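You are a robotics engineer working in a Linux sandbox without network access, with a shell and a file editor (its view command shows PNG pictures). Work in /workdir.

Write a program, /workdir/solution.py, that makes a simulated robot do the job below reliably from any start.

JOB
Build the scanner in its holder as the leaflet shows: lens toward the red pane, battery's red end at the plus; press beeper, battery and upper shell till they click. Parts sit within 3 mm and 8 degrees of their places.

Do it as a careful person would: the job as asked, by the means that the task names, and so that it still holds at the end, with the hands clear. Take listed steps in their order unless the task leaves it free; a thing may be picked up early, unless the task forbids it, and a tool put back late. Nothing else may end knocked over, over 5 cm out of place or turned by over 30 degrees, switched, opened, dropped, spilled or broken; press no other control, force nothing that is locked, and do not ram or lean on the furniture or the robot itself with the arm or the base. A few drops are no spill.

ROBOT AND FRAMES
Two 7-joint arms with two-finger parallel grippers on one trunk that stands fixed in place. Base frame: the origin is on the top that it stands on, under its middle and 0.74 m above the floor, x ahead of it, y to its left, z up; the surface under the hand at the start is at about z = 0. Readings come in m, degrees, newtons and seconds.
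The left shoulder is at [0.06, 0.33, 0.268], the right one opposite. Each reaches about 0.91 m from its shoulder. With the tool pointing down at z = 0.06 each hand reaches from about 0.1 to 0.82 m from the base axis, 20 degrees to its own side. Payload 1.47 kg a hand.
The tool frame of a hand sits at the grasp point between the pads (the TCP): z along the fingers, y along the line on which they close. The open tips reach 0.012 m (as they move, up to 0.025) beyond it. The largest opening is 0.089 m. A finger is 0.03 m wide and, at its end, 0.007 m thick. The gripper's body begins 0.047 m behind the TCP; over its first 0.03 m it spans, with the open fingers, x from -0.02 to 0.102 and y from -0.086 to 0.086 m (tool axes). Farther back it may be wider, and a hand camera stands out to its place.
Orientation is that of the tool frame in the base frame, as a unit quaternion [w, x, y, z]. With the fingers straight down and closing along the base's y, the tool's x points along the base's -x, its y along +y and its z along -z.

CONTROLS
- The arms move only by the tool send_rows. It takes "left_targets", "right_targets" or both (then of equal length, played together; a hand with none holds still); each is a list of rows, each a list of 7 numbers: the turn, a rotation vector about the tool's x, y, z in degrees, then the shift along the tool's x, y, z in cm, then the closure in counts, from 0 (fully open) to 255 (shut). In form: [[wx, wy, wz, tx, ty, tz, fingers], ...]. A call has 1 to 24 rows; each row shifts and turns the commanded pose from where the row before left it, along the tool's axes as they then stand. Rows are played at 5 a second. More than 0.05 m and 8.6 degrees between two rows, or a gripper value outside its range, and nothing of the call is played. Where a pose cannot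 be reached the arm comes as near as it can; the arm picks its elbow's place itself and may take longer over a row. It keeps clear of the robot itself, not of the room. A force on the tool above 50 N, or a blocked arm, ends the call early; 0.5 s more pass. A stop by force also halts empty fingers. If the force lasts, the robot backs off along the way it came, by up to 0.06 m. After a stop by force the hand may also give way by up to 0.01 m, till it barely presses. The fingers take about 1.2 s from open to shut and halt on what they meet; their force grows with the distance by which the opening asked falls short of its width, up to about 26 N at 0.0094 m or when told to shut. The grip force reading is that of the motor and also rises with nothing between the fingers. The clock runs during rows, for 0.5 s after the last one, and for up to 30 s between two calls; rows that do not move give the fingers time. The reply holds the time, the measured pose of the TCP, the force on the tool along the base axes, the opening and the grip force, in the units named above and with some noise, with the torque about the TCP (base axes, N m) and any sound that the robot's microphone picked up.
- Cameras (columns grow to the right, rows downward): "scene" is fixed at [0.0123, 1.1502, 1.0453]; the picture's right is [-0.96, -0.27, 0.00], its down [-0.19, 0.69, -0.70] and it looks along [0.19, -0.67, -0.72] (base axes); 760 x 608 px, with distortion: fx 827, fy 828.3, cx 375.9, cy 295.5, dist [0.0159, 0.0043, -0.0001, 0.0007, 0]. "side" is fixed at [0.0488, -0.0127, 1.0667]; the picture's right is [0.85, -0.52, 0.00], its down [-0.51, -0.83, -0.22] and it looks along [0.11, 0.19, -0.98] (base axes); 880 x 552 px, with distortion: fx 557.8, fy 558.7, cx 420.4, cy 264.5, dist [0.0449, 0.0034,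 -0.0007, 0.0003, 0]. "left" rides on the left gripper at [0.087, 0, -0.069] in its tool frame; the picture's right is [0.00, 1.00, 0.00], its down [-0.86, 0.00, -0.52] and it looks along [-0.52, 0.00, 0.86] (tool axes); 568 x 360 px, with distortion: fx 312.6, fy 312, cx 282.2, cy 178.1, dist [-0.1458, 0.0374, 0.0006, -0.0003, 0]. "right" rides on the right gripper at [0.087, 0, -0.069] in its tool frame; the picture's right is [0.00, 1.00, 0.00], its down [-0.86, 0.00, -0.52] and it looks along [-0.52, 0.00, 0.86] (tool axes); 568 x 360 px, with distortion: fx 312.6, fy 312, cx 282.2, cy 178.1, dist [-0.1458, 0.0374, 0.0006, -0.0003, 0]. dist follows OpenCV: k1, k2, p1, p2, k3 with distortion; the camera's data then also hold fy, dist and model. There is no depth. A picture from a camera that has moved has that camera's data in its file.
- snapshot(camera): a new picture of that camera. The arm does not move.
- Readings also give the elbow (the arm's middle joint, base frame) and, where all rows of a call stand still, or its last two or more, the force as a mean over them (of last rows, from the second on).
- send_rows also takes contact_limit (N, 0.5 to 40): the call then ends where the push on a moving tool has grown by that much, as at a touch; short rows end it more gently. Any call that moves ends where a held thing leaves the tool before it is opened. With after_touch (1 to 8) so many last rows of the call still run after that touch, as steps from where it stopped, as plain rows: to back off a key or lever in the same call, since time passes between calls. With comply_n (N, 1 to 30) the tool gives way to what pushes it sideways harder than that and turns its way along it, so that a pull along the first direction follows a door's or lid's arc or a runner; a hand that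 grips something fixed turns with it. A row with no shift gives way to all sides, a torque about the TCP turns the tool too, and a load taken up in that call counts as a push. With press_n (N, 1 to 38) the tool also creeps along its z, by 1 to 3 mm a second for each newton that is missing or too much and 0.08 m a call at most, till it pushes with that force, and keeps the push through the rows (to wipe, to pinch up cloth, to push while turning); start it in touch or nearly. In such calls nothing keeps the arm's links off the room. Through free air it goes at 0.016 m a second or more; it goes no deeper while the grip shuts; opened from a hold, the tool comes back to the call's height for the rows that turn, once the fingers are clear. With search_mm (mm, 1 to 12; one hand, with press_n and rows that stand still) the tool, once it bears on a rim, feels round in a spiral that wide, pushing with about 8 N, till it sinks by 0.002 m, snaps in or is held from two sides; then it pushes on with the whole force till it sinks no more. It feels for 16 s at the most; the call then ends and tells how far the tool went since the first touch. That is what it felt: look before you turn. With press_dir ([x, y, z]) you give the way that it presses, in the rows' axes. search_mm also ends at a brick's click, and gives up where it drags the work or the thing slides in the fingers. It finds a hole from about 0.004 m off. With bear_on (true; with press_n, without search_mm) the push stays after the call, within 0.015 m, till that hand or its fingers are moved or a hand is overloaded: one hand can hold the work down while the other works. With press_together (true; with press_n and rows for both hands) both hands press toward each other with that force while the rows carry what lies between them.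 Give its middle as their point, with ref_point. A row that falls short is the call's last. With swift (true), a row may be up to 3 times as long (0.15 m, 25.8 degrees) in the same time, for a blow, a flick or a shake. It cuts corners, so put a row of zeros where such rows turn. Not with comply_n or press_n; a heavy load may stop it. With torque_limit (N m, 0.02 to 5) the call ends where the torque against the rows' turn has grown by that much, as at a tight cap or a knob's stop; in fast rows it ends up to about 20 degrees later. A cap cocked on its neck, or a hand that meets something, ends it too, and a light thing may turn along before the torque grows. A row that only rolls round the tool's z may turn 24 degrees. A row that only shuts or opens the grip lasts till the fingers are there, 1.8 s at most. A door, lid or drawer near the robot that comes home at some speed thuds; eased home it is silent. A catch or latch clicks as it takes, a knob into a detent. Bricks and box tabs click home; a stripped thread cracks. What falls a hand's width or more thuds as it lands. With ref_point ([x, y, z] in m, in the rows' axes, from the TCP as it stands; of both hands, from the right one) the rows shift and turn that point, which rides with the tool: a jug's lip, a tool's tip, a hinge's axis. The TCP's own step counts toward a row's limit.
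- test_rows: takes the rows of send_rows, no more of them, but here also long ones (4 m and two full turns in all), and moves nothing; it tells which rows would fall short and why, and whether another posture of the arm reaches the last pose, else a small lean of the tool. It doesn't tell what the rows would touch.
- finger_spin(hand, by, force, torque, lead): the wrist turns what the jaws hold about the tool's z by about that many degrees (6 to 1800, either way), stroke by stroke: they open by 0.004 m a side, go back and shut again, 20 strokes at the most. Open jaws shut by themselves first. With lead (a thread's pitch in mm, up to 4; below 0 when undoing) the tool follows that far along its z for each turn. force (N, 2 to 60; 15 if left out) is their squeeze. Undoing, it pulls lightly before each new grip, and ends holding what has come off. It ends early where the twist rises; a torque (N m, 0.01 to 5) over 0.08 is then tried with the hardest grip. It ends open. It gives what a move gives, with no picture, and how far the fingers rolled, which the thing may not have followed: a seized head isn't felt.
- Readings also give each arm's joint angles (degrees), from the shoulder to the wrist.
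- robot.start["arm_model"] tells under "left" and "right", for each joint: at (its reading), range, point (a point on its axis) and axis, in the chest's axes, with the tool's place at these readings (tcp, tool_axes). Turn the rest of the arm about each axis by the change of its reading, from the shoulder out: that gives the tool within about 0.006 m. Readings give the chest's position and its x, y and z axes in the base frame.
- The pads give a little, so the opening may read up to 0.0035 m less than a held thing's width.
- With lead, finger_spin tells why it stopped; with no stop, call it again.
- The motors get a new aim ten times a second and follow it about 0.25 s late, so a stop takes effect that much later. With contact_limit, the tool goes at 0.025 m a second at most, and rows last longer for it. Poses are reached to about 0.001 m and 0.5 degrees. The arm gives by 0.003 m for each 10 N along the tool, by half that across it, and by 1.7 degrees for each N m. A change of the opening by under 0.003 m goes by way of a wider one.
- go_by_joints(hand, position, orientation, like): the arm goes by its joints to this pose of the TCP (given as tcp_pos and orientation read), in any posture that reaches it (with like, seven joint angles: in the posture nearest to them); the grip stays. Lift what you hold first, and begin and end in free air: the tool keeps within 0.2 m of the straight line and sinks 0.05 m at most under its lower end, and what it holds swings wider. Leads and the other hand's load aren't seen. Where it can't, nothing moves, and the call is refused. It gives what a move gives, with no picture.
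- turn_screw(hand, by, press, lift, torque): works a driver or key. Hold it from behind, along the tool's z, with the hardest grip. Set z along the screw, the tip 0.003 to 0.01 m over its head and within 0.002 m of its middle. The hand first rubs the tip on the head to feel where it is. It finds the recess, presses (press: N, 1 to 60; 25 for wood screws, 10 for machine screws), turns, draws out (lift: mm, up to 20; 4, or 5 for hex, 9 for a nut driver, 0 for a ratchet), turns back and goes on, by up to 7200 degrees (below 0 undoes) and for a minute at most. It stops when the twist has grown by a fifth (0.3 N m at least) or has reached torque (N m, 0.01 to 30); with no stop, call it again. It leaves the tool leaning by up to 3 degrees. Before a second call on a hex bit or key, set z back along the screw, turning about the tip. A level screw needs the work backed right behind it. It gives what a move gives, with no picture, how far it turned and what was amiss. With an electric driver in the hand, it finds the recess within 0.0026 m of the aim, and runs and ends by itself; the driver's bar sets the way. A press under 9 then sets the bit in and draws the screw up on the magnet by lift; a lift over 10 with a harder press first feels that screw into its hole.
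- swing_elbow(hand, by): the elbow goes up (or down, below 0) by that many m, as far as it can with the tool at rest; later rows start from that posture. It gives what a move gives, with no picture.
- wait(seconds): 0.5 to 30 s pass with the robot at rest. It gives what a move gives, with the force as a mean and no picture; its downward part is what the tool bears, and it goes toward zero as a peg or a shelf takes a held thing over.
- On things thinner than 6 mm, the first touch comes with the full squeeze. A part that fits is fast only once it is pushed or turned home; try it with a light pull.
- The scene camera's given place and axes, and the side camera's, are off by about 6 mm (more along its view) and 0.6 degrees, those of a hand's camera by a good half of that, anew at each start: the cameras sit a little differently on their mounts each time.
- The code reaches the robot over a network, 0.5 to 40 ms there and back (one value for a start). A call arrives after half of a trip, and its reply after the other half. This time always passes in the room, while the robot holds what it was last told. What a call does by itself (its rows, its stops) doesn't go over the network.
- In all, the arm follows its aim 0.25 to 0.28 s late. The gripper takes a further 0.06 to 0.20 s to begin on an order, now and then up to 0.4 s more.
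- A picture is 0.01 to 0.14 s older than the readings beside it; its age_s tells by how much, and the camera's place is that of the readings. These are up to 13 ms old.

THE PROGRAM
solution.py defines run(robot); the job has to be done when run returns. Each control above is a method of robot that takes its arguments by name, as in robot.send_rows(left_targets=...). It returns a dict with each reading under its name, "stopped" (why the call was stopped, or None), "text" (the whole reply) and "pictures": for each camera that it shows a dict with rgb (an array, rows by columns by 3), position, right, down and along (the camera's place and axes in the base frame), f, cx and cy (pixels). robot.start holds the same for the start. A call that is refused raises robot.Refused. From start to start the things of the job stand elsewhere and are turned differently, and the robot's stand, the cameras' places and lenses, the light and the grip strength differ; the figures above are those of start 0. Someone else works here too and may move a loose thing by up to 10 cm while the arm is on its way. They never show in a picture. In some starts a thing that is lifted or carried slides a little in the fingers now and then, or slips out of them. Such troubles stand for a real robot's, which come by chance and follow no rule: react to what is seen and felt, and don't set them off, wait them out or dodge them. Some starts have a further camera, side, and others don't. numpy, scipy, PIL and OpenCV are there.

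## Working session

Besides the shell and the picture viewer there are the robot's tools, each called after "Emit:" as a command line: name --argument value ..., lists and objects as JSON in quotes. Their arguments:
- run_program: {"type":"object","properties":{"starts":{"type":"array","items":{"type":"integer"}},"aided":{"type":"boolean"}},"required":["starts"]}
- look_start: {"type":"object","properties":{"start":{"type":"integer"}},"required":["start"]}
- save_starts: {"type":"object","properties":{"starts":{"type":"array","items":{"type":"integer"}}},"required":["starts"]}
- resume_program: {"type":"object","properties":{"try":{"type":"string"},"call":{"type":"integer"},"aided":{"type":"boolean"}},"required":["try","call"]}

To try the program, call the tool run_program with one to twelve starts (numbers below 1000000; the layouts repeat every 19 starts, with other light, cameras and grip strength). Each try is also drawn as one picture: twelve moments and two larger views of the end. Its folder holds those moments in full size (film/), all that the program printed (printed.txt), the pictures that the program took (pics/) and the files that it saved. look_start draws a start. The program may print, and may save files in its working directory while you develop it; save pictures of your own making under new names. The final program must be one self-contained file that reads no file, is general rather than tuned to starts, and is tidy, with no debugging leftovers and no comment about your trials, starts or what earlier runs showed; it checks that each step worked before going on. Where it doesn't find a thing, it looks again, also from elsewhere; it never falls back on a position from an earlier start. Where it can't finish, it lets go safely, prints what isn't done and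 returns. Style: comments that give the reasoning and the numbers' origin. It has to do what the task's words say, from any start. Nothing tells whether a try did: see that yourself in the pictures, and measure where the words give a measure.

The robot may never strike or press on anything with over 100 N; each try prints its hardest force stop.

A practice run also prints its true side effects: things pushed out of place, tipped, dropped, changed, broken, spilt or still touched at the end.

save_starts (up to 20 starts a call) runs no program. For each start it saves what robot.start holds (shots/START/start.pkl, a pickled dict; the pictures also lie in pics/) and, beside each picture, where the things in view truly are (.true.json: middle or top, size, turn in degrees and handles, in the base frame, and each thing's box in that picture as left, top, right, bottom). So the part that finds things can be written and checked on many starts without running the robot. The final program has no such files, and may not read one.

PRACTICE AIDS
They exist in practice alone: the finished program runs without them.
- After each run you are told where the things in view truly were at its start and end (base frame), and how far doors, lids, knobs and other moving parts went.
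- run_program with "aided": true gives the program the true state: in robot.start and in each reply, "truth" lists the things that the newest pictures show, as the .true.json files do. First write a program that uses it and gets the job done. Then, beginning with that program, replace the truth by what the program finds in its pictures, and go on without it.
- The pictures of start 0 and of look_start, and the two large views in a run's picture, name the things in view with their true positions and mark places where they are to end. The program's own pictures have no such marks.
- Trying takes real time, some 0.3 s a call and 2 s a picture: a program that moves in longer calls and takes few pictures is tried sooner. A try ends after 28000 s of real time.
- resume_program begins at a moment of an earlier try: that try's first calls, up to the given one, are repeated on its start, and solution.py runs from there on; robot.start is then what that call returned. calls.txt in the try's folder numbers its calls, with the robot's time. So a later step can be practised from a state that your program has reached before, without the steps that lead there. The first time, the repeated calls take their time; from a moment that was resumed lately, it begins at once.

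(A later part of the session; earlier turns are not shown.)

```bash
cd /workdir/src; cat s6_arm.py
```

```text
FINGERS_DOWN = np.diag([-1.0, 1.0, -1.0])
# The gripper, measured: its opening (mm) at each closure, and how far the tips then reach beyond
# the TCP, from touching the table.
COUNTS = (250, 225, 210, 190, 170, 150, 100, 0)
OPENINGS = (1.7, 10.4, 15.9, 22.7, 29.8, 36.8, 54.0, 88.8)
TIP_REACH = (24.7, 25.0, 25.2, 25.3, 25.1, 24.6, 22.5, 12.5)
OPEN, SHUT = 0.0888, 255
TRAVEL_HEIGHT = 0.125  # of the TCP: a held part then clears the finished scanner by 4 cm
BENDS = (0.008, 0.033)  # the heights at which the way out from a grip bends
# Balls that wrap the gripper: x, y, z in the tool frame and radius. The last three stand for the
# camera, its bracket and the box opposite it.
HAND_BALLS = np.array([(0, 0, -0.20, 0.042), (0, 0, -0.155, 0.042), (0, 0.02, -0.11, 0.04),
                       (0, -0.02, -0.11, 0.04), (0, 0.03, -0.07, 0.026), (0, -0.03, -0.07, 0.026),
                       (0.09, 0, -0.078, 0.024), (0.058, 0, -0.11, 0.02), (-0.052, 0, -0.11, 0.028)])
# The same for the robot's own stand at the base origin: foot, bracket and the pole that leans back.
STAND_BALLS = np.array([(0, 0, 0.02, 0.045), (0, 0, 0.06, 0.04)]
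                       + [(x, 0, 0.095, 0.028) for x in (0.035, 0, -0.04, -0.07)]
                       + [(-0.01 - 0.2 * (z - 0.1), 0, z, 0.018) for z in np.arange(0.13, 0.9, 0.03)])
STILL = np.zeros(6)


class Dropped(Failed):
    """The held part has left the fingers."""


class Blocked(Failed):
    """An arm did not get to where it was sent."""


def tip_reach(width):
    return float(np.interp(width / MM, OPENINGS, TIP_REACH)) * MM


def hand_pose(position, heading, lean=0.0):
    """Fingers down with the camera's side toward heading; lean swings the camera up and over."""
    return Pose(spin(UP, heading - 180) @ spin([0, 1, 0], lean) @ FINGERS_DOWN, position)


def backed_off(hand, height):
    """The hand so much higher on its way out: up along the pads' faces out of a slot, then a little
    back along the fingers, which keeps a leaning hand off what it leans away from, then straight up."""
    y = hand.R[:, 1]
    slant = -y[:2] * y[2] / (1 - y[2] ** 2) * min(height, BENDS[0])
    return hand.shifted(np.r_[slant - hand.R[:2, 2] * (np.clip(height, *BENDS) - BENDS[0]), height])


def above(hand):
    return backed_off(hand, TRAVEL_HEIGHT - hand.t[2])


def finger_boxes(width):
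    """(low, high) corners, in the tool frame, of boxes that wrap both fingers: pad, rib and linkage."""
    tip = tip_reach(width) / MM
    spans = [(15.5, 0, 7.5, 0, 45), (15, 0, 14, 15, 50), (20, 2, 24, 32, 70), (20, 10, 50, 47, 70)]
    return [(np.array([(-x, y0, tip - z1), (x, y1, tip - z0)]) * MM + (0, width / 2, 0)) * (1, side, 1)
            for x, y0, y1, z0, z1 in spans for side in (1, -1)]


def lowest_tip(hand, width):
    return min(hand(box_points(box, (2, 2, 2)))[:, 2].min() for box in finger_boxes(width)[:2])


def hand_gap(relief, pose, width):
    """How far fingers and gripper stay above the things on the table."""
    fingers = np.vstack([box_points(box, (17, 6, 8)) for box in finger_boxes(width)])
    bottoms = [pose(ball[:3]) + ball[3] * np.c_[circle(0, 0, 0.6, 8), np.full(8, -1.0)] for ball in HAND_BALLS]
    return relief.gap(np.vstack([pose(fingers), *bottoms])).min()


class Arm:
    """One arm. rest is its posture while the other works; load is the part in its fingers."""

    def __init__(self, cell, name):
        start = cell.reading
        self.cell, self.name, self.mount = cell, name, Mount()
        self.kin = kin = Kinematics(start["arm_model"][name], np.array(start["chest position"]), start["chest axes"])
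        self.side = np.sign(kin.shoulder[1])
        self.closure, self.rest, self.load = 0, self.q, None
        self.barred = []  # poses that looked good but were out of reach or gave no hold
        self.hand_in_camera = View(start["pictures"][name], self.mount).given.inv() * self.pose
        S, E, W, a = kin.shoulder, kin.points[3], kin.points[4], kin.axes
        upper, fore = unit(kin.points[2] - S), a[4] * np.sign(a[4] @ (E - W))
        # (link, middle, radius) of the balls that wrap the arm, sized from the pictures:
        # 0-5 column and shoulder, 6-10 upper arm and elbow, 11-14 forearm, 15-17 wrist.
        self.balls = [(0, S - UP * d, 0.05) for d in (0.06, 0.11, 0.16, 0.207)]
        self.balls += [(0, S + a[1] * d, 0.055) for d in (-0.045, 0.045)]
        self.balls += [(1, S + upper * d, 0.05) for d in (0.08, 0.15, 0.22)]
        self.balls += [(2, E + a[3] * d, 0.055) for d in (-0.04, 0.04)]
        self.balls += [(4, W + fore * d, 0.05) for d in (0.28, 0.21, 0.14, 0.07)]
        self.balls += [(5, W + a[5] * d, 0.045) for d in (-0.025, 0.025)]
        self.balls += [(6, kin.tcp - kin.tool[:, 2] * 0.25, 0.045)]

    def read(self, what):
        return self.cell.reading[f"{self.name}_{what}"]

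    @property
    def q(self):
        return np.array(self.read("joint angles"), float)

    @property
    def pose(self):
        w, x, y, z = self.read("orientation")
        return Pose(Rotation.from_quat([x, y, z, w]).as_matrix(), self.read("tcp_pos"))

    @property
    def width(self):
        return self.read("width")

    @property
    def other(self):
        return next(arm for arm in self.cell.arms if arm is not self)

    # Planning

    def body(self, q, width=OPEN):
        """Middles and radii of the balls round arm (0-17), hand (18-26) and fingers (27-32)."""
        links = self.kin.links(q)
        arm = [apply(links[k][0], c) + links[k][1] for k, c, _ in self.balls]
        fingers = [(0, s * (width / 2 + out), z, r) for s in (1, -1)
                   for out, z, r in ((0.017, -0.04, 0.024), (0, -0.005, 0.018), (0, 0.017, 0.018))]
        hand = np.vstack([HAND_BALLS, fingers])
        R, t = links[6]
        tool = [apply(R, self.kin.tool @ c + self.kin.tcp) + t for c in hand[:, :3]]
        return np.stack(arm + tool, -2), np.r_[[r for _, _, r in self.balls], hand[:, 3]]

    def clearance(self, q, width):
        """The least gap to the room, the stand, the resting other arm and itself, for each posture."""
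        c, r = self.body(q, width)
        other, other_radii = self.other.body(self.other.rest)

        def gap(own, middles, radii):
            return np.linalg.norm(c[:, own, None] - middles, axis=-1) - r[own, None] - radii

        # The robot refuses to come nearer to itself than 38 mm (other arm) and 24 mm (own column) by
        # these balls, as test_rows shows; to the camera and the fingers it allows a little less.
        moving, wrist, hand = slice(6, None), slice(15, None), slice(18, None)
        spared = np.r_[np.zeros(24), np.full(3, 0.018), np.full(6, 0.008)]
        gaps = [gap(moving, other, other_radii + 0.038) + spared[moving, None],
                gap(moving, STAND_BALLS[:, :3], STAND_BALLS[:, 3]),
                gap(wrist, c[:, None, :8], r[:8] + 0.024) + spared[wrist, None],
                gap(hand, c[:, None, 11:13], r[11:13]),
                c[:, 6:18, 2] - r[6:18] - 0.03,
                c[:, 18:27, 2] - r[18:27] - 0.004,
                self.cell.table.distance(c[:, moving]) - r[moving]]
        return np.min([g.reshape(len(c), -1).min(1) for g in gaps], 0)

    def strain(self, q):
        """How poor a posture is for straight moves: near a joint's end, or near a singular one."""
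        spare = np.minimum(q - self.kin.low, self.kin.high - q)
        cost = (np.clip(1 - spare / (30, 30, 30, 14, 20, 20, 30), 0, 1) ** 2).sum(1) * 6
        cost += 6 * np.clip(1 - abs(q[:, 5]) / 28, 0, 1) ** 2 + 3 * np.clip(1 - q[:, 3] / 45, 0, 1) ** 2
        return cost + (q[:, 2] / 70) ** 2  # a swung elbow is kept for places that need it

    def postures(self, pose, width, margin):
        """The postures for a pose that are clear by a margin, and their costs."""
        q = self.kin.inverse(pose.t, pose.R)
        q = q[(abs(q[:, 2]) < 120) & (q[:, 5] > 10)]
        if not len(q):
            return q, np.zeros(0)
        room = self.clearance(q, width)
        cost = self.strain(q) + 2 * np.clip(1 - room / 0.03, 0, 1) ** 2
        return q[room > margin], cost[room > margin]

    def plan(self, poses, width=OPEN, margin=0.004):
        """The cost and the first posture of the best way through poses that follow each other closely."""
        q, cost = self.postures(poses[-1], width, margin)
        for pose in poses[-2::-1]:
            if len(q):
                before, own = self.postures(pose, width, margin)
                jump = abs(before[:, None] - q).max(2)
                q, cost = before, own + np.where(jump < 50, cost + (jump / 50) ** 2, np.inf).min(1)
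        barred = any(np.less(poses[i].gap(pose), (0.005, 8)).all() for pose in self.barred for i in (0, -1))
        if barred or not np.isfinite(cost).any():
            return np.inf, None
        return cost.min() / len(poses), q[cost.argmin()]

    def viewpoints(self, spot, count, height, lean):
        """Poses at that height from which the camera looks at a spot, from up to so many sides."""
        camera, found = self.hand_in_camera.inv(), []
        for side in bearing(spot - self.kin.shoulder) + (np.arange(count) - (count - 1) / 2) * 360 / count:
            for more, turn in itertools.product((0, 15, 30), (0, 15, -15, 30, -30)):
                hand = hand_pose((0, 0, height), side + turn, lean + more)
                eye, axis = hand(camera.t), hand.R @ camera.R[:, 2]
                hand = hand.shifted(spot - eye - axis * (spot[2] - eye[2]) / axis[2])
                if self.plan([hand], margin=0.02)[0] < 5:
                    found.append(hand)
                    break
        # Going round from the nearer end saves the wrist a whole turn.
        return min(found, found[::-1], key=lambda poses: len(poses) and poses[0].gap(self.pose)[1])

    def is_clear(self, a, b):
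        """Whether the straight way between two postures keeps off everything."""
        q = np.linspace(a, b, int(abs(b - a).max() / 4) + 3)
        room, height = self.clearance(q, self.width), self.kin.forward(q)[0][:, 2]
        # Ends that are tight themselves may be left and reached as tightly.
        inward = np.minimum(np.linalg.norm(q - a, axis=1), np.linalg.norm(q - b, axis=1))
        need = np.minimum(min(room[0], room[-1]) - 0.003 + inward * 0.0005, 0.02)
        return bool(np.all(room >= need) and height.min() >= min(height[0], height[-1], TRAVEL_HEIGHT) - 0.012)

    def route(self, goal):
        """Postures that lead to the goal: straight if that is clear, else by random detours."""
        start = self.q
        if self.is_clear(start, goal):
            return [goal]
        spread = np.maximum(abs(goal - start) * 0.3, (25, 20, 15, 25, 20, 25, 30))
        vias = (start + goal) / 2 + self.cell.random.normal(size=(400, 7)) * spread
        vias = vias[np.all((vias > self.kin.low + 5) & (vias < self.kin.high - 5), 1)]
        vias = vias[(self.clearance(vias, self.width) > 0.03) & (self.kin.forward(vias)[0][:, 2] > TRAVEL_HEIGHT)]
        vias = sorted(vias, key=lambda v: np.linalg.norm(v - start) + np.linalg.norm(v - goal))
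        outward, inward = [], []
        for via in vias[:150]:
            out, back = self.is_clear(start, via), self.is_clear(via, goal)
            if out and back:
                return [via, goal]
            outward += [via] * out
            inward += [via] * back
        for a in outward[:12]:
            for b in inward[:12]:
                if self.is_clear(a, b):
                    return [a, b, goal]
        raise Blocked(f"the {self.name} arm finds no clear way")

    # Moving

    def call(self, control, **arguments):
        """Send a control; returns why it stopped early, if it did."""
        stopped = self.cell.call(control, **arguments)["stopped"] or ""
        if self.load and "left the tool" in stopped:
            self.cell.call("wait", seconds=1.5)  # the fingers close if they really are empty
        if self.load and self.width < 2.5 * MM:
            part, self.load = self.load.part, None
            self.cell.table.lose(part, self.pose(UP * 0.025))
            raise Dropped(f"the {part.name} slipped out of the fingers")
        return stopped

    def go_by_joints(self, q, pose=None):
        """One joint move, split where the tool would swing wide, so the robot takes it as planned."""
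        way = self.kin.forward(np.linspace(self.q, q, 9))[0]
        if np.linalg.norm(way - np.linspace(way[0], way[-1], 9), axis=1).max() > 0.15:
            self.go_by_joints((self.q + q) / 2)
            return self.go_by_joints(q, pose)
        pose = pose or Pose(*self.kin.forward(q)[::-1])
        x, y, z, w = Rotation.from_matrix(pose.R).as_quat()
        try:
            self.call("go_by_joints", hand=self.name, position=pose.t.tolist(), orientation=[w, x, y, z],
                      like=q.tolist())
        except self.cell.robot.Refused as refusal:
            note("      REFUSED", self.q, q, str(refusal)[:150])
            # Rows can trace the same way; only the elbow is then left to the robot.
            for p, R in zip(*self.kin.forward(np.linspace(self.q, q, int(abs(q - self.q).max() / 25) + 2)[1:-1])):
                self.move(Pose(R, p), step=0.04, settle=0)
            self.move(pose, step=0.04)
        if self.pose.gap(pose)[0] > 0.01:
            raise Blocked(f"the {self.name} arm was stopped on its way")

    def travel(self, pose, q=None):
        """Go to a pose in free air, with the other arm out of the way."""
        if q is None:
            q = self.plan([pose], self.width)[1]
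        if q is None:
            raise Blocked(f"the {self.name} arm cannot get there")
        self.other.park()
        self.rise()
        try:
            for via in self.route(q)[:-1]:
                self.go_by_joints(via)
            self.go_by_joints(q, pose)
        except Blocked:
            self.barred.append(pose)
            raise

    def park(self):
        if not self.is_parked():
            self.rise()
            for via in self.route(self.rest):
                self.go_by_joints(via)
            self.rest = self.q

    def is_parked(self):
        return abs(self.q - self.rest).max() < 10

    def rise(self, height=TRAVEL_HEIGHT):
        climb = height - self.pose.t[2]
        if climb > 0.01:
            bends = [backed_off(self.pose, h) for h in BENDS if h < climb]
            # At the end of the arm's range, a good half of the height will do.
            self.move(backed_off(self.pose, climb), by=bends, settle=0, short_by=0.4 * height)

    def targets(self, rows):
        return {self.name + "_targets": [[*map(float, row), self.closure] for row in rows]}

    def send(self, rows, **options):
        return self.call("send_rows", **self.targets(rows), **options)

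    def check_way(self, target):
        """Ask the robot about the way down to a target, since its own limits are known only roughly."""
        rows = self.rows_through([backed_off(target, h) for h in BENDS[::-1]] + [target], 0.012)
        answer = self.cell.robot.test_rows(**self.targets(rows))["text"]
        if "fall short" in answer:
            self.barred.append(target)
            note("      BARRED", answer)
            raise Blocked(f"the {self.name} arm cannot reach down there")

    def rows_to(self, start, target, step, most=23):
        """Equal rows along the straight way between two poses."""
        distance, angle = start.gap(target)
        count = int(np.clip(np.ceil(max(distance / step, angle / 7)), 1, most))
        turn = Rotation.from_matrix(start.R.T @ target.R).as_rotvec() / count
        shift = start.R.T @ (target.t - start.t) / count
        return [np.r_[np.degrees(turn), 100 * Rotation.from_rotvec(-k * turn).apply(shift)] for k in range(count)]

    def rows_through(self, poses, step):
        return [row for a, b in zip([self.pose, *poses], poses) for row in self.rows_to(a, b, step, 18)]

    def move(self, target, step=0.025, settle=1, by=(), short_by=0.01):
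        """A straight move in free air, or one by way of some near poses; settle adds still rows so
        that the arm has arrived on return."""
        for _ in range(3):
            stopped = self.send(self.rows_through([*by, target], step) + [STILL] * settle)
            # A move away from something that was pressed first takes the strain off the arm, and it
            # can count as losing that thing, which ends the call.
            if self.pose.gap(target)[0] < 4 * MM or (stopped and "left the tool" not in stopped):
                break
            by = ()
        if self.pose.gap(target)[0] > short_by:
            raise Blocked(f"the {self.name} arm was stopped on its way")

    def align(self, target):
        """Move, then correct once: the joints' friction leaves up to 1 mm after each move."""
        self.move(target)
        if self.pose.gap(target)[0] > 0.6 * MM:
            self.move(Pose(target.R, (self.pose.t + target.t) / 2))

    def feel(self, target, limit, step=0.0015):
        """Move gently toward a target; tells whether something stopped the hand by that force."""
        return "force" in self.send(self.rows_to(self.pose, target, step), contact_limit=limit)

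    def push(self, force):
        """Push straight down till that force is met. The arm gives by 0.3 mm a newton on the way."""
        return self.feel(self.pose.raised(-(4 + 0.35 * force) * MM), force, step=0.001 if force > 14 else 0.0015)

    def set_fingers(self, closure):
        self.closure = int(round(closure))
        self.send([STILL] * 2)

    def open_to(self, width):
        self.load = None
        self.set_fingers(np.interp(width / MM, OPENINGS, COUNTS))

    def look(self):
        """A picture from the hand's camera, with the robot itself masked out."""
        view = View(self.cell.call("snapshot", camera=self.name)["pictures"][self.name], self.mount)
        view.hand, view.posture = view.given * self.hand_in_camera, self.q
        for box in finger_boxes(self.width):
            view.cover(view.hand(box_points(box, (2, 2, 2))))
        balls = [STAND_BALLS] + [np.c_[arm.body(arm.q)][:18 if arm is self else None] for arm in self.cell.arms]
        for *middle, radius in np.vstack(balls):
            view.cover_ball(middle, radius + 0.004)
        return view

    def look_from(self, poses, postures=()):
        """Pictures from those poses that the arm gets to, with the empty fingers wide open and so out of the way."""
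        views = []
        for pose, q in itertools.zip_longest(poses, postures):
            with contextlib.suppress(Blocked):
                self.travel(pose, q)
                if self.closure:
                    self.set_fingers(0)
                views.append(self.look())
        note(f"      look {len(views)} of {len(poses)}") if len(views) < len(poses) else None
        return views


class Cell:
    """The robot with its newest readings, and its table."""

    def __init__(self, robot):
        self.robot, self.reading = robot, dict(robot.start)
        self.part, self.clicked = None, set()  # the part being worked on, and those heard to click
        self.random = np.random.default_rng(0)
        self.table = Table()
        self.arms = [Arm(self, "left"), Arm(self, "right")]
        # The flanges that hold stand and arms to the table, and the plugs behind the arms.
        fixed = [Prism(circle(0, 0, 50), 0, 15)]
        for x, y, _ in (arm.kin.shoulder / MM for arm in self.arms):
            fixed += [Prism(circle(x, y, 64), 0, 15), block(x - 115, x, y - 30, y + 30, 0, 65, None)]
        self.table.places[Shape(fixed, spacing=50)] = Pose()

    def call(self, control, **arguments):
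        reply = getattr(self.robot, control)(**arguments)
        self.reading.update(reply)
        if re.search("heard.*(snap|click)", reply["text"]):
            self.clicked.add(self.part)
        return reply
```

```bash
cd /workdir/src; cat s8_job.py | head -260
```

```text
# -------------------------------------------------------------------------------------------------
# The job

ATTEMPTS, REPEATS = 30, 6  # for one part: in all (a new plan after a look counts), and ending the same way
# The hand's x, y, z and lean for four pictures that show one half of the table; what the fingers hide
# in one, another shows.
SURVEY = ((0.32, 0.47, 0.31, 0), (0.48, 0.42, 0.32, 15), (0.46, 0.15, 0.34, 30), (0.33, 0.08, 0.31, 0))
NO_MARKS = -0.1  # marks rated lower belie a pose: a part's outline may fit it though the part is turned
FITS = 0.5  # share of fitting edges: a thing in its right pose gets 0.6 to 0.95, a wrong pose 0.3 or so


class Moved(Failed):
    """A part is not where the plan had it."""


class Job:
    def __init__(self, robot):
        self.cell = Cell(robot)
        self.arms, self.table, self.places = self.cell.arms, self.cell.table, self.cell.table.places
        self.troubles = (Failed, robot.Refused)
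        self.done, self.clicked = set(), self.cell.clicked
        self.holder_views = None  # (arm, pictures) of the holder when all was last well there
        self.survey_shifts = itertools.cycle(((0, 0), (0.04, 15), (-0.04, -15)))  # outward (m) and turn
        self.searches = 0  # since a part was last taken

    @property
    def holder_middle(self):
        return self.places[HOLDER]((0.004, 0.003, 0.025))

    # Finding things

    def survey(self):
        """Pictures of the whole table from high above it, each time from a little elsewhere."""
        shift, turn = next(self.survey_shifts)
        views = [view for arm in self.arms for view in arm.look_from(
            [hand_pose((x, arm.side * (y + shift), z), arm.side * turn, lean) for x, y, z, lean in SURVEY])]
        for view in views:
            view.free = ndimage.minimum_filter(view.free, 21)  # uncalibrated, the fingers' masks are 10 px off
        return views

    def get_bearings(self):
        """Find the leaflet and the holder, calibrate both cameras, then find everything else."""
        for arm in self.arms:
            arm.rise(0.32)  # over the leaflet, wherever it stands
            arm.rest = arm.q
        for arm in self.arms:
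            arm.rest = arm.plan([hand_pose((0.26, 0.53 * arm.side, 0.25), 45 * arm.side)])[1]
            arm.park()
        views = self.survey()
        share, pose = self.table.sight_leaflet(views)
        note(f"   leaflet {share:.2f} {sp(pose)}")
        if share < FITS:
            raise Failed("the leaflet was not found")
        self.places[LEAFLET] = pose
        merit, pose = self.table.sight(Finder(HOLDER), views)
        note(f"   holder {merit:.2f} {sp(pose)}")
        if merit < LIKELY:
            raise Failed("the holder was not found")
        self.places[HOLDER] = pose
        for arm in self.arms[::-1]:
            self.calibrate(arm)
        self.take_stock(views)

    def calibrate(self, arm):
        """Fit the camera's mount and the holder's pose to views of the holder from all sides."""
        middle = self.places[HOLDER]((0.008, 0.005, TRAVEL_HEIGHT))
        outward = bearing(middle - arm.kin.shoulder)
        views = arm.look_from([hand_pose(middle + UP * lean * MM / 2, outward + turn, lean) * at(-lean, 0)
                               for turn, lean in ((-110, 0), (-40, 0), (0, 30), (40, 0), (110, 0))])
        if len(views) < 3:
            raise Failed(f"the {arm.name} hand does not get round the holder")
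        holder, share = refine(HOLDER, self.places[HOLDER], views, FLAT, (16, 12, 8, 5, 3, 2, 1.5, 1.5), calibrate=True)
        note(f"   calibrated {arm.name} {len(views)} {sp(holder)} {share:.2f} {sm(arm.mount)}")
        if share < 0.7:
            raise Failed(f"the {arm.name} camera could not be calibrated on the holder")
        self.places[HOLDER], self.holder_views = holder, (arm, views[::2])

    def take_stock(self, views):
        """Note where the loose things are. The plainest come first, so they explain their look-alikes."""
        loose = [part for part in (UPPER, LOWER, TRIGGER, BOARD, SWITCH, ENGINE, BEEPER) if part not in self.done]
        for part in loose:
            self.places.pop(part, None)
        self.knowing(views)
        if UPPER in loose and LOWER in loose:  # they have one outline, so each also fits the other, but less well
            loose[:2] = sorted(loose[:2], key=lambda shell: -self.table.sight(Finder(shell), views)[0])
        for shape in [FULL_RACK] * (RACK not in self.places) + loose:
            merit, pose = self.table.sight(Finder(shape), views)
            note(f"   stock {getattr(shape, 'name', 'rack'):14} {merit:.2f} {sp(pose)} {versus(shape, pose)}")
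            if merit > LIKELY and shape is FULL_RACK:
                self.places[RACK] = pose
                self.places.update({part: pose * part.in_rack for part in PARTS if part.in_rack})
            elif merit > LIKELY:
                self.places[shape] = pose

    def look_round(self, spot, count, height=TRAVEL_HEIGHT, lean=0):
        """(arm, pictures) of a spot from so many sides, as far as an arm gets there."""
        arm, poses = max(((arm, arm.viewpoints(spot, count, height, lean)) for arm in self.arms),
                         key=lambda way: (len(way[1]), not way[0].is_parked(), way[0].side * spot[1]))
        return arm, arm.look_from(poses)

    def knowing(self, views):
        for view in views:
            view.expect(self.table.others())
        return views

    def holder_again(self):
        """The last pictures of the holder, taken anew: a part that has fallen there may have the very
        colours of what it lies on, and then shows only as a change."""
        arm, before = self.holder_views
        views = arm.look_from([view.hand for view in before], [view.posture for view in before])
        for view in views:
            view.compare(min(before, key=lambda old: old.hand.gap(view.hand)[1]), self.holder_middle)
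        return views

    def search(self, part):
        """Find a part that may lie anyhow: first round where it was lost, then all over the table."""
        around, holder, tried, best = self.table.lost.get(part), [], [], (LIKELY, None)
        # If the last find did not lead to a hold, it takes a better one to end the search early.
        enough, self.searches = 1.05 + 0.1 * self.searches, self.searches + 1
        for wide in (False, True)[around is None:]:
            if not holder and (wide or np.linalg.norm(around[:2] - self.holder_middle[:2]) < 0.22):
                holder = self.holder_again()
            if wide:
                views = self.survey()
                self.take_stock(views)  # what is noted of the others may be wrong or stale, and so hide it
            else:
                views = self.look_round(around * (1, 1, 0), 3, 0.22, 10)[1]  # these show 15 cm round it
            upright = [self.places.pop(part)(part.middle)] if part in self.places else []
            for spot in [*upright, *leads(self.table, part, self.knowing(views) + holder)]:
                if len(tried) >= 3 + 4 * wide or any(np.linalg.norm(spot - other) < 0.02 for other in tried):
                    continue
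                tried.append(spot)
                # Slanting views also show the marks on the part's sides.
                views = self.knowing(self.look_round(spot, 4, TRAVEL_HEIGHT, -12)[1])
                if len(views) > 1:
                    near = self.table.floor(spot) == PLATE_TOP * MM
                    merit, pose = locate(self.table, part, views + holder * near, spot, self.cell.random)
                    note(f"   search {part.name} at {spot * 1000} views {len(views)} {merit:.2f} {sp(pose)} {versus(part, pose)}")
                    best = max(best, (merit, pose), key=lambda found: found[0])
                if best[0] > enough:
                    break
            if best[0] > enough:
                break
        if best[1] is None:
            raise Failed(f"the {part.name} was not found")
        self.places[part] = self.table.foot_first(part, best[1])

    # Handling

    def goal(self, part):
        return self.places[HOLDER] * at(0, 0, PLATE_TOP) if part is LOWER else self.places[LOWER] * part.seat

    def give_up_on(self, part, spot, trouble):
        """Forget where a part is, so that the next attempt begins with a search round a spot."""
        self.table.lose(part, spot)
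        raise trouble

    def confirm(self, pick, expected):
        """Look at the part from the hand above it; returns the picture and the part's pose."""
        part, view = pick.grip.part, pick.arm.look()
        if view.shows(expected(part.points)).sum() < 30:
            return view, expected  # a hand that leans back looks past it
        share, pose = self.table.track(part, expected, view)
        marks = view.marks(part, pose, self.table.others(part, pose.t))
        note(f"   confirm {share:.2f} {marks:.2f} {versus(part, pose)}")
        # Marks make up for the faint edges of a mirroring part. Their lack in this one view does not
        # overrule a search, which has seen them from all sides.
        if share + 0.2 * max(marks, 0) < FITS or (marks < NO_MARKS and part not in self.table.lost):
            self.give_up_on(part, expected.t, Moved)
        pose = min(part.twins(pose), key=lambda twin: twin.gap(expected)[1])
        if part is BEEPER and pose.tilt < 45:
            pose = Pose(expected.R, pose.t)  # it is round, so any heading will do
        self.places[part] = pose
        distance, angle = pose.gap(pick.pose)
        if distance > 8 * MM or angle > 15:
            raise Moved
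        return view, pose

    def pick(self, pick):
        """Take a part, looking twice on the way down."""
        arm, grip, part = pick.arm, copy.copy(pick.grip), pick.grip.part
        arm.travel(above(pick.pose * grip.tool), pick.q)
        first, pose = self.confirm(pick, pick.pose)
        arm.open_to(grip.width + pick.spare)
        arm.check_way(pose * grip.tool)
        clear = pose(part.corners)[:, 2].max() - lowest_tip(pose * grip.tool, grip.width) + 4 * MM
        arm.move(backed_off(pose * grip.tool, clear + 0.015), settle=2)
        second, nearer = self.confirm(pick, pose)
        fits = [refine(part, guess, [first, second], FLAT, (3, 2, 1.5), self.table.others(part, pose.t))
                for guess in [nearer] + [pose] * (pose.gap(nearer)[0] < 5 * MM)]
        both = max(fits, key=lambda fit: fit[1])[0]
        pose = Pose(pose.R if part is BEEPER and pose.tilt < 45 else both.R, both.t)
        note(f"   both {versus(part, pose)}")
        target = pose * grip.tool
        arm.align(backed_off(target, clear))
        landed = arm.feel(target, 5, step=0.003)
        # The joints' friction may leave the hand short, and a flat part has no millimetre to spare.
        if not landed and arm.pose.t[2] > target.t[2] + 0.5 * MM:
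            arm.feel(target, 3)
        if arm.pose.t[2] < target.t[2] + 2 * MM:
            arm.set_fingers(SHUT)
        note(f"   shut {arm.width * 1000:.1f} of {grip.width * 1000:.1f} {(arm.pose.t - target.t) * 1000} {landed}")
        if arm.closure != SHUT or abs(arm.width - grip.width) > 2.5 * MM:
            arm.barred.append(target)
            self.give_up_on(part, pose.t, Failed(f"the fingers did not get a proper hold of the {part.name}"))
        # The pads centre and square the part; along and up the pads it stays where it was seen.
        held = grip.tool.inv()
        held.t[::2] = (arm.pose.inv() * pose).t[::2]
        grip.tool, arm.load = held.inv(), grip
        grip.seen, share = refine(part, held, [arm.look().from_hand()], (1e-3, 3, 3, 0.2, 0.2, 0.5), (3, 2, 1.5))
        note(f"   baseline {share:.2f} {sp(held.inv() * grip.seen)}")
        del self.places[part]
        self.table.lost.pop(part, None)
        self.searches = 0

    def check_hold(self, arm):
        """Follow a part that has slid between the pads, by comparing with its picture at the pick.

        One camera cannot tell a slide along the pads from one across them, so it is taken to be
        downward or upward: that is how weight and pushes act. Returns the picture.
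        """
        grip, view = arm.load, arm.look()
        down = -view.hand.R[2] * (1, 0, 1)
        fits = [refine(grip.part, grip.seen.shifted(down * slide * MM), [view.from_hand()],
                       (0.3, 0.3, 1.5, 1e-3, 2, 1e-3), (2.5, 1.5, 1.5)) for slide in range(-4, 13, 2)]
        seen, share = max(fits, key=lambda fit: fit[1] - 8 * fit[0].gap(grip.seen)[0])
        slide = (seen.t - grip.seen.t) @ down
        note(f"   hold {share:.2f} slide {slide * 1000:.1f} width {arm.width * 1000:.1f} true {true_slip(arm)}")
        if share < FITS or abs(arm.width - grip.width) > 2.5 * MM:
            grip.seen = None
            raise Failed(f"the {grip.part.name} has turned in the fingers")
        if abs(slide) > 1.5 * MM:  # less is within the scatter of the fit
            grip.tool = grip.tool.inv().shifted(down * slide).inv()
            grip.seen = grip.seen.shifted(down * slide)
        return view

    def put_down(self, put):
        """Set the held part down on the mat, by feel."""
        arm, part, grip = put.arm, put.grip.part, put.arm.load
        target = put.pose * put.grip.tool
        arm.travel(above(target), put.q)
        arm.check_way(target)
        arm.move(target.raised(0.025))
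        if not arm.feel(target.raised(-0.008), 3):
            raise Failed(f"the {part.name} did not meet the table")
        note(f"   put {(arm.pose.t - target.t) * 1000} true {true_slip(arm)}")
        self.places[part] = standing(part, Pose(put.pose.R, (arm.pose * grip.tool.inv()).t))
        if grip.seen is None or abs(arm.pose.t[2] - target.t[2]) > 4 * MM:
            self.table.lose(part, self.places[part].t)
        arm.open_to(arm.width + put.spare)
        arm.rise()

    def hover(self, arm):
        """Hold the part over its seat and see how it hangs and where the shell is; returns its goal."""
        part = arm.load.part
        arm.move(self.goal(part).raised(0.035) * arm.load.tool)
        view = self.check_hold(arm)
        if part is not LOWER:
```

```bash
cd /workdir/src; cat s8_job.py | tail -n +261; cat mk.sh lib.py
```

```text
            self.refit_shell([view], [(part, view.hand * arm.load.tool.inv())])
        arm.align(self.goal(part).raised(0.015) * arm.load.tool)
        return self.goal(part)

    def feel_round(self, arm, place, radius):
        """Rub the held part round on what it has landed on, so that it drops in where it fits."""
        if arm.load.part not in (LOWER, UPPER):
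            arm.send([STILL] * 2, press_n=8, search_mm=3)
            return
        # That push would tilt a long shell in the fingers and slide it off. It gets a lighter one, in
        # four loops of that radius (mm), and turns a little too: half a degree is 0.8 mm at its ends.
        t = np.arange(1, 25) / 24
        loops = radius * abs(np.sin(np.pi * t)) ** 0.7 * np.exp(2j * np.pi * (4 * t + self.cell.random.random()))
        poses = [place * at(xy.real, xy.imag, 0, turn) for xy, turn in zip(loops, 0.5 * np.sin(6 * np.pi * t))]
        arm.send(arm.rows_through([pose * arm.load.tool for pose in poses], 0.01), press_n=3)

    def insert(self, arm):
        """Feel the held part into its seat.

        Camera and arm together are good to about 1 mm, the fits to about half that. So a part often
        lands on a rim, and the hand then feels round for the opening.
        """
        grip, part = arm.load, arm.load.part

        def height():
            return (goal.inv() * arm.pose * grip.tool.inv()).t[2]

        for _ in range(3):
            goal = self.hover(arm)
            arm.feel(goal.raised(-MM) * grip.tool, 4)
            heights, searches = [np.inf, height()], 0
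            note(f"   landed {(goal.inv() * arm.pose * grip.tool.inv()).t * 1000}")
            while heights[-1] > part.low and not self.has_clicked(part) and searches < 3:
                if heights[-1] < min(part.guided, heights[-2] - 0.35 * MM):
                    arm.push(12)
                else:
                    self.feel_round(arm, goal.raised(heights[-1]), 1.7 + 0.5 * searches)
                    searches += 1
                    note(f"   probe {(goal.inv() * arm.pose * grip.tool.inv()).t * 1000}")
                heights.append(height())
            note(f"   heights {np.array(heights[1:]) * 1000} clicked {part in self.clicked} true {true_slip(arm)}")
            if heights[-1] <= part.low or self.has_clicked(part):
                if not len(part.press):
                    arm.push(8)
                return
        raise Failed(f"the {part.name} does not go into its seat")

    def seat(self, seat):
        """Carry the held part over its seat, set it in and let go."""
        arm, part = seat.arm, seat.grip.part
        arm.travel(above(seat.pose * seat.grip.tool), seat.q)
        arm.check_way(seat.pose * arm.load.tool)
        self.insert(arm)
        self.places[part] = self.goal(part)
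        arm.open_to(arm.width + 4 * MM)
        arm.move(arm.pose.raised(0.03))

    def refit_shell(self, views, hiding=()):
        """The shell has half a millimetre of play in the holder, so follow it from picture to picture."""
        shell = self.places[LOWER]
        seen, share = refine(LOWER, shell, views, FLAT, (3, 2, 1.5), self.table.others(LOWER, shell.t) + list(hiding))
        note(f"   shell {share:.2f} {sp(self.goal(LOWER).inv() * seen)}")
        if share >= FITS and seen.gap(shell)[0] < 2 * MM:
            self.places[LOWER] = Pose.flat(*(seen.t + shell.t) / 2, shell.yaw + wrap(seen.yaw - shell.yaw) / 2)

    def has_clicked(self, part):
        return len(part.press) > 0 and part in self.clicked

    def press(self, seat):
        """Press a part with the shut fingertips till it has clicked and is down all over."""
        arm, part, hand = seat.arm, seat.grip.part, seat.pose * seat.grip.tool
        if arm.pose.gap(hand)[0] > 0.05:
            arm.travel(above(hand), seat.q)
        for spot in self.goal(part)(part.press):
            tip = Pose(hand.R, spot - hand.R[:, 2] * tip_reach(0))
            arm.closure = COUNTS[0]
            arm.move(tip.raised(0.025), settle=5)
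            arm.move(tip.raised(0.008))
            arm.feel(tip.raised(-0.004), 4)
            for force in (10, 16, 24, None):
                height = arm.pose.t[2] - tip.t[2]
                note(f"   press {force} {(arm.pose.t - tip.t) * 1000} clicked {part in self.clicked}")
                if force is None or (height < 2 * MM and part in self.clicked) or height > part.guided:
                    break
                arm.push(force)
            arm.move(tip.raised(0.025))
            if height > 4 * MM:
                break  # it lies on something, and pressing elsewhere would only wedge it
        if height > 2 * MM and part not in self.clicked:
            self.give_up_on(part, spot, Failed(f"the {part.name} did not click"))

    def is_seated(self, part, pose):
        return part.is_near(pose, self.goal(part), 2.5 * MM, 7)

    def inspect(self, part):
        """Check from three sides that a part sits as it should, and that those before it still do."""
        arm, views = self.look_round(self.holder_middle, 3)
        if len(views) < 2:
            raise Failed("neither hand gets round the holder")
        if part is not UPPER:
            self.refit_shell(views)
        amiss = []
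        for other in [UPPER] if part is UPPER else self.done | {part}:
            goal = self.places[other] = self.places[LOWER] if other is LOWER else self.goal(other)
            fits = [refine(other, goal.raised(up), views, (1, 1, 2, 3, 3, 3), (3, 2, 1.5), self.table.others(other, goal.t))
                    for up in (0, 4 * MM)]
            pose, share = max(fits, key=lambda fit: fit[1])
            # Amid the shell's many edges an empty seat gets a share of up to 0.5.
            marks = np.mean([view.marks(other, pose, self.table.others(other, pose.t)) for view in views])
            if share < 0.58 or marks < NO_MARKS or not self.is_seated(other, pose):
                amiss.append(other)
            note(f"   inspect {other.name} {share:.2f} {sp(goal.inv() * pose)} {versus(other, goal)}" + " AMISS" * (other in amiss)) if other is part or other in amiss else None
        for other in amiss:
            self.table.lose(other, self.places[other].t)
        self.done = (self.done | {part}) - set(amiss)
        if not amiss:
            self.holder_views = arm, views

    def fetch(self, planner):
        """Take a part to its seat and return how, or else set it down where that will be easier."""
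        part, pose = planner.part, self.places[planner.part]
        way = planner.direct(pose)
        # A pick at the very end of a joint's range is left to a relay, if there is an easier one.
        relay = planner.relay(pose) if way is None or way[0].cost > 2.5 else None
        if relay is None and way is None:
            for arm in self.arms:
                arm.barred.clear()
            self.give_up_on(part, pose.t, Failed(f"neither arm can take the {part.name} where it lies"))
        if way is None or (relay is not None and relay[0].cost < way[0].cost):
            pick, put = relay
            note(f"   relay {pick.arm.name} {pick.cost:.1f} w {pick.grip.width * 1000:.1f} {sp(pick.pose * pick.grip.tool)} -> {put.cost:.1f} {sp(put.pose)}")
            self.pick(pick)
            self.put_down(put)
            raise Moved
        pick, seat = way
        note(f"   direct {pick.arm.name} {pick.cost:.1f} {seat.cost:.1f} spare {pick.spare}")
        self.pick(pick)
        self.seat(seat)
        return seat

    def fit(self, part):
        """One attempt to get a part from where it is into its seat."""
        self.cell.part = part
        if self.has_clicked(part):
            self.places[part] = self.goal(part)  # pulling at it now would lift the whole scanner
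        elif part not in self.places:
            self.search(part)
        planner = Planner(self.cell, part, self.goal(part))
        if not planner.seats:
            raise Failed(f"neither arm reaches the seat of the {part.name}")
        seat = min(planner.seats, key=lambda seat: seat.cost)
        if not self.is_seated(part, self.places[part]):
            seat = self.fetch(planner)
        if len(part.press):
            self.press(seat)
        self.inspect(part)
        if part not in self.done:
            raise Failed(f"the {part.name} does not sit right")

    def free_hands(self):
        """After a step that went wrong: set down what is held, and lift the hands."""
        for arm in self.arms:
            if arm.closure == SHUT and (not arm.load or self.has_clicked(arm.load.part)):
                arm.open_to(arm.width + 6 * MM)
            arm.rise()
            if arm.load:
                grip = arm.load
                put = next(Planner(self.cell, grip.part, None).puts(arm, grip, arm.pose.t), None)
                if put is None:
                    raise Failed(f"there is no room to set the {grip.part.name} down")
                self.put_down(put)

    def persist(self, step, *arguments):
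        """Repeat a step till it works."""
        failures = Counter()
        for _ in range(ATTEMPTS):
            try:
                self.free_hands()
                return step(*arguments)
            except Moved:
                note("   moved")
            except self.troubles as trouble:
                failures[str(trouble)] += not isinstance(trouble, Dropped)  # a slip is chance
                if failures[str(trouble)] == REPEATS:
                    raise Failed(str(trouble)) from trouble
                print(f"Trying again: {trouble}.")
        raise Failed("too many attempts went wrong")

    @property
    def missing(self):
        return [part for part in PARTS if part not in self.done]

    def build_in(self, part):
        self.persist(self.fit, part)

    def build(self):
        self.persist(self.get_bearings)
        # An inspection may put an earlier part back on the list.
        for _ in range(2 * len(PARTS)):
            if self.missing:
                self.build_in(self.missing[0])

    def withdraw(self):
        """Take the empty hands well clear of the work."""
        for arm in self.arms:
            self.persist(arm.park)

    def let_go(self):
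        """The last resort for a part that could not be set down elsewhere: lower it where it is."""
        for arm in self.arms:
            if arm.load:
                arm.feel(arm.pose.raised(-arm.pose.t[2]), 3, step=0.006)
                arm.open_to(arm.width + SPARES[1])
                arm.rise()


def run(robot):
    job = Job(robot)
    for step in (job.build, job.withdraw, job.let_go):
        try:
            step()
        except job.troubles as trouble:
            print(f"Stopped: {trouble}.")
    missing = [part.name for part in job.missing]
    print("Not fitted: " + ", ".join(missing) + "." if missing else "The scanner is built.")
#!/bin/bash
# mk.sh dev [extra files] | final
cd /workdir/src
if [ "$1" = final ]; then cat s[0-9]*_*.py | grep -v '^ *note(' > ../solution.py; else shift; cat s[0-9]*_*.py devhooks.py "$@" > ../solution.py; fi
python3 -c "import ast;ast.parse(open('../solution.py').read())" && wc -l ../solution.py
import sys,glob,pickle,os,time
for f in sorted(glob.glob('/workdir/src/s[0-9]*_*.py')): exec(compile(open(f).read(),f,'exec'))
exec(compile(open('/workdir/src/devhooks.py').read(),'devhooks','exec'))
np.set_printoptions(suppress=True,precision=2,linewidth=170)
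sys.path.append('/workdir');from mont import mont
def load(run,pat='*'):
    out=[]
    for f in sorted(glob.glob(f'/workdir/runs/{run}/{pat}_[0-9][0-9][0-9].pkl'),key=lambda f:f[-7:]):
        d=pickle.load(open(f,'rb'));h=list(d['pictures'])[0];m=Mount();m.fix=Pose(*d['fix']);v=View(d['pictures'][h],m)
        v.free=np.unpackbits(d['free'])[:v.free.size].reshape(v.free.shape)>0;v.name=os.path.basename(f)[:-4];v.arm=h;v.d=d
        w,x,y,z=d['reading'][h+'_orientation'];v.hand=Pose(Rotation.from_quat([x,y,z,w]).as_matrix(),d['reading'][h+'_tcp_pos']);v.width=d['reading'][h+'_width'];out.append(v)
    return out
def tpose(t): return Pose.flat(*t['centre'][:2],t['centre'][2]-t['size'][2]/2,t['yaw'])
def draw(items,view,scale=2,g=0.6,crop=None,others=()):
    im=cv2.resize((255*(view.rgb[...,::-1]/255.)**g).astype(np.uint8),None,fx=scale,fy=scale,interpolation=cv2.INTER_CUBIC);U=[]
    for shape,pose in items:
        keep=shape.visible(pose,view,others);uv=(view.project(pose(shape.points[keep]))+.5)*scale-.5;U.append(uv)
        for u in uv: cv2.circle(im,(int(u[0]*16),int(u[1]*16)),10,(255,0,255),-1,cv2.LINE_AA,4)
    if crop:
        U=np.vstack(U);c=(U.min(0)+U.max(0))/2 if len(U) else np.array([284,180])*scale
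        im=cv2.getRectSubPix(im,(int(crop[0]*scale),int(crop[1]*scale)),(int(c[0])+.5,int(c[1])+.5))
    return im
SH={'lower scanner shell':LOWER,'upper scanner shell':UPPER,'scan engine':ENGINE,'green circuit board':BOARD,'black beeper':BEEPER,'white trigger switch':SWITCH,'orange trigger':TRIGGER,'small parts rack':RACK,'leaflet':LEAFLET,'red scanner pane':PANE,'green lamp lens':LENS,'charging contact plate':CONTACT,'blue battery':BATTERY}
NAME={v:k for k,v in SH.items()}
```

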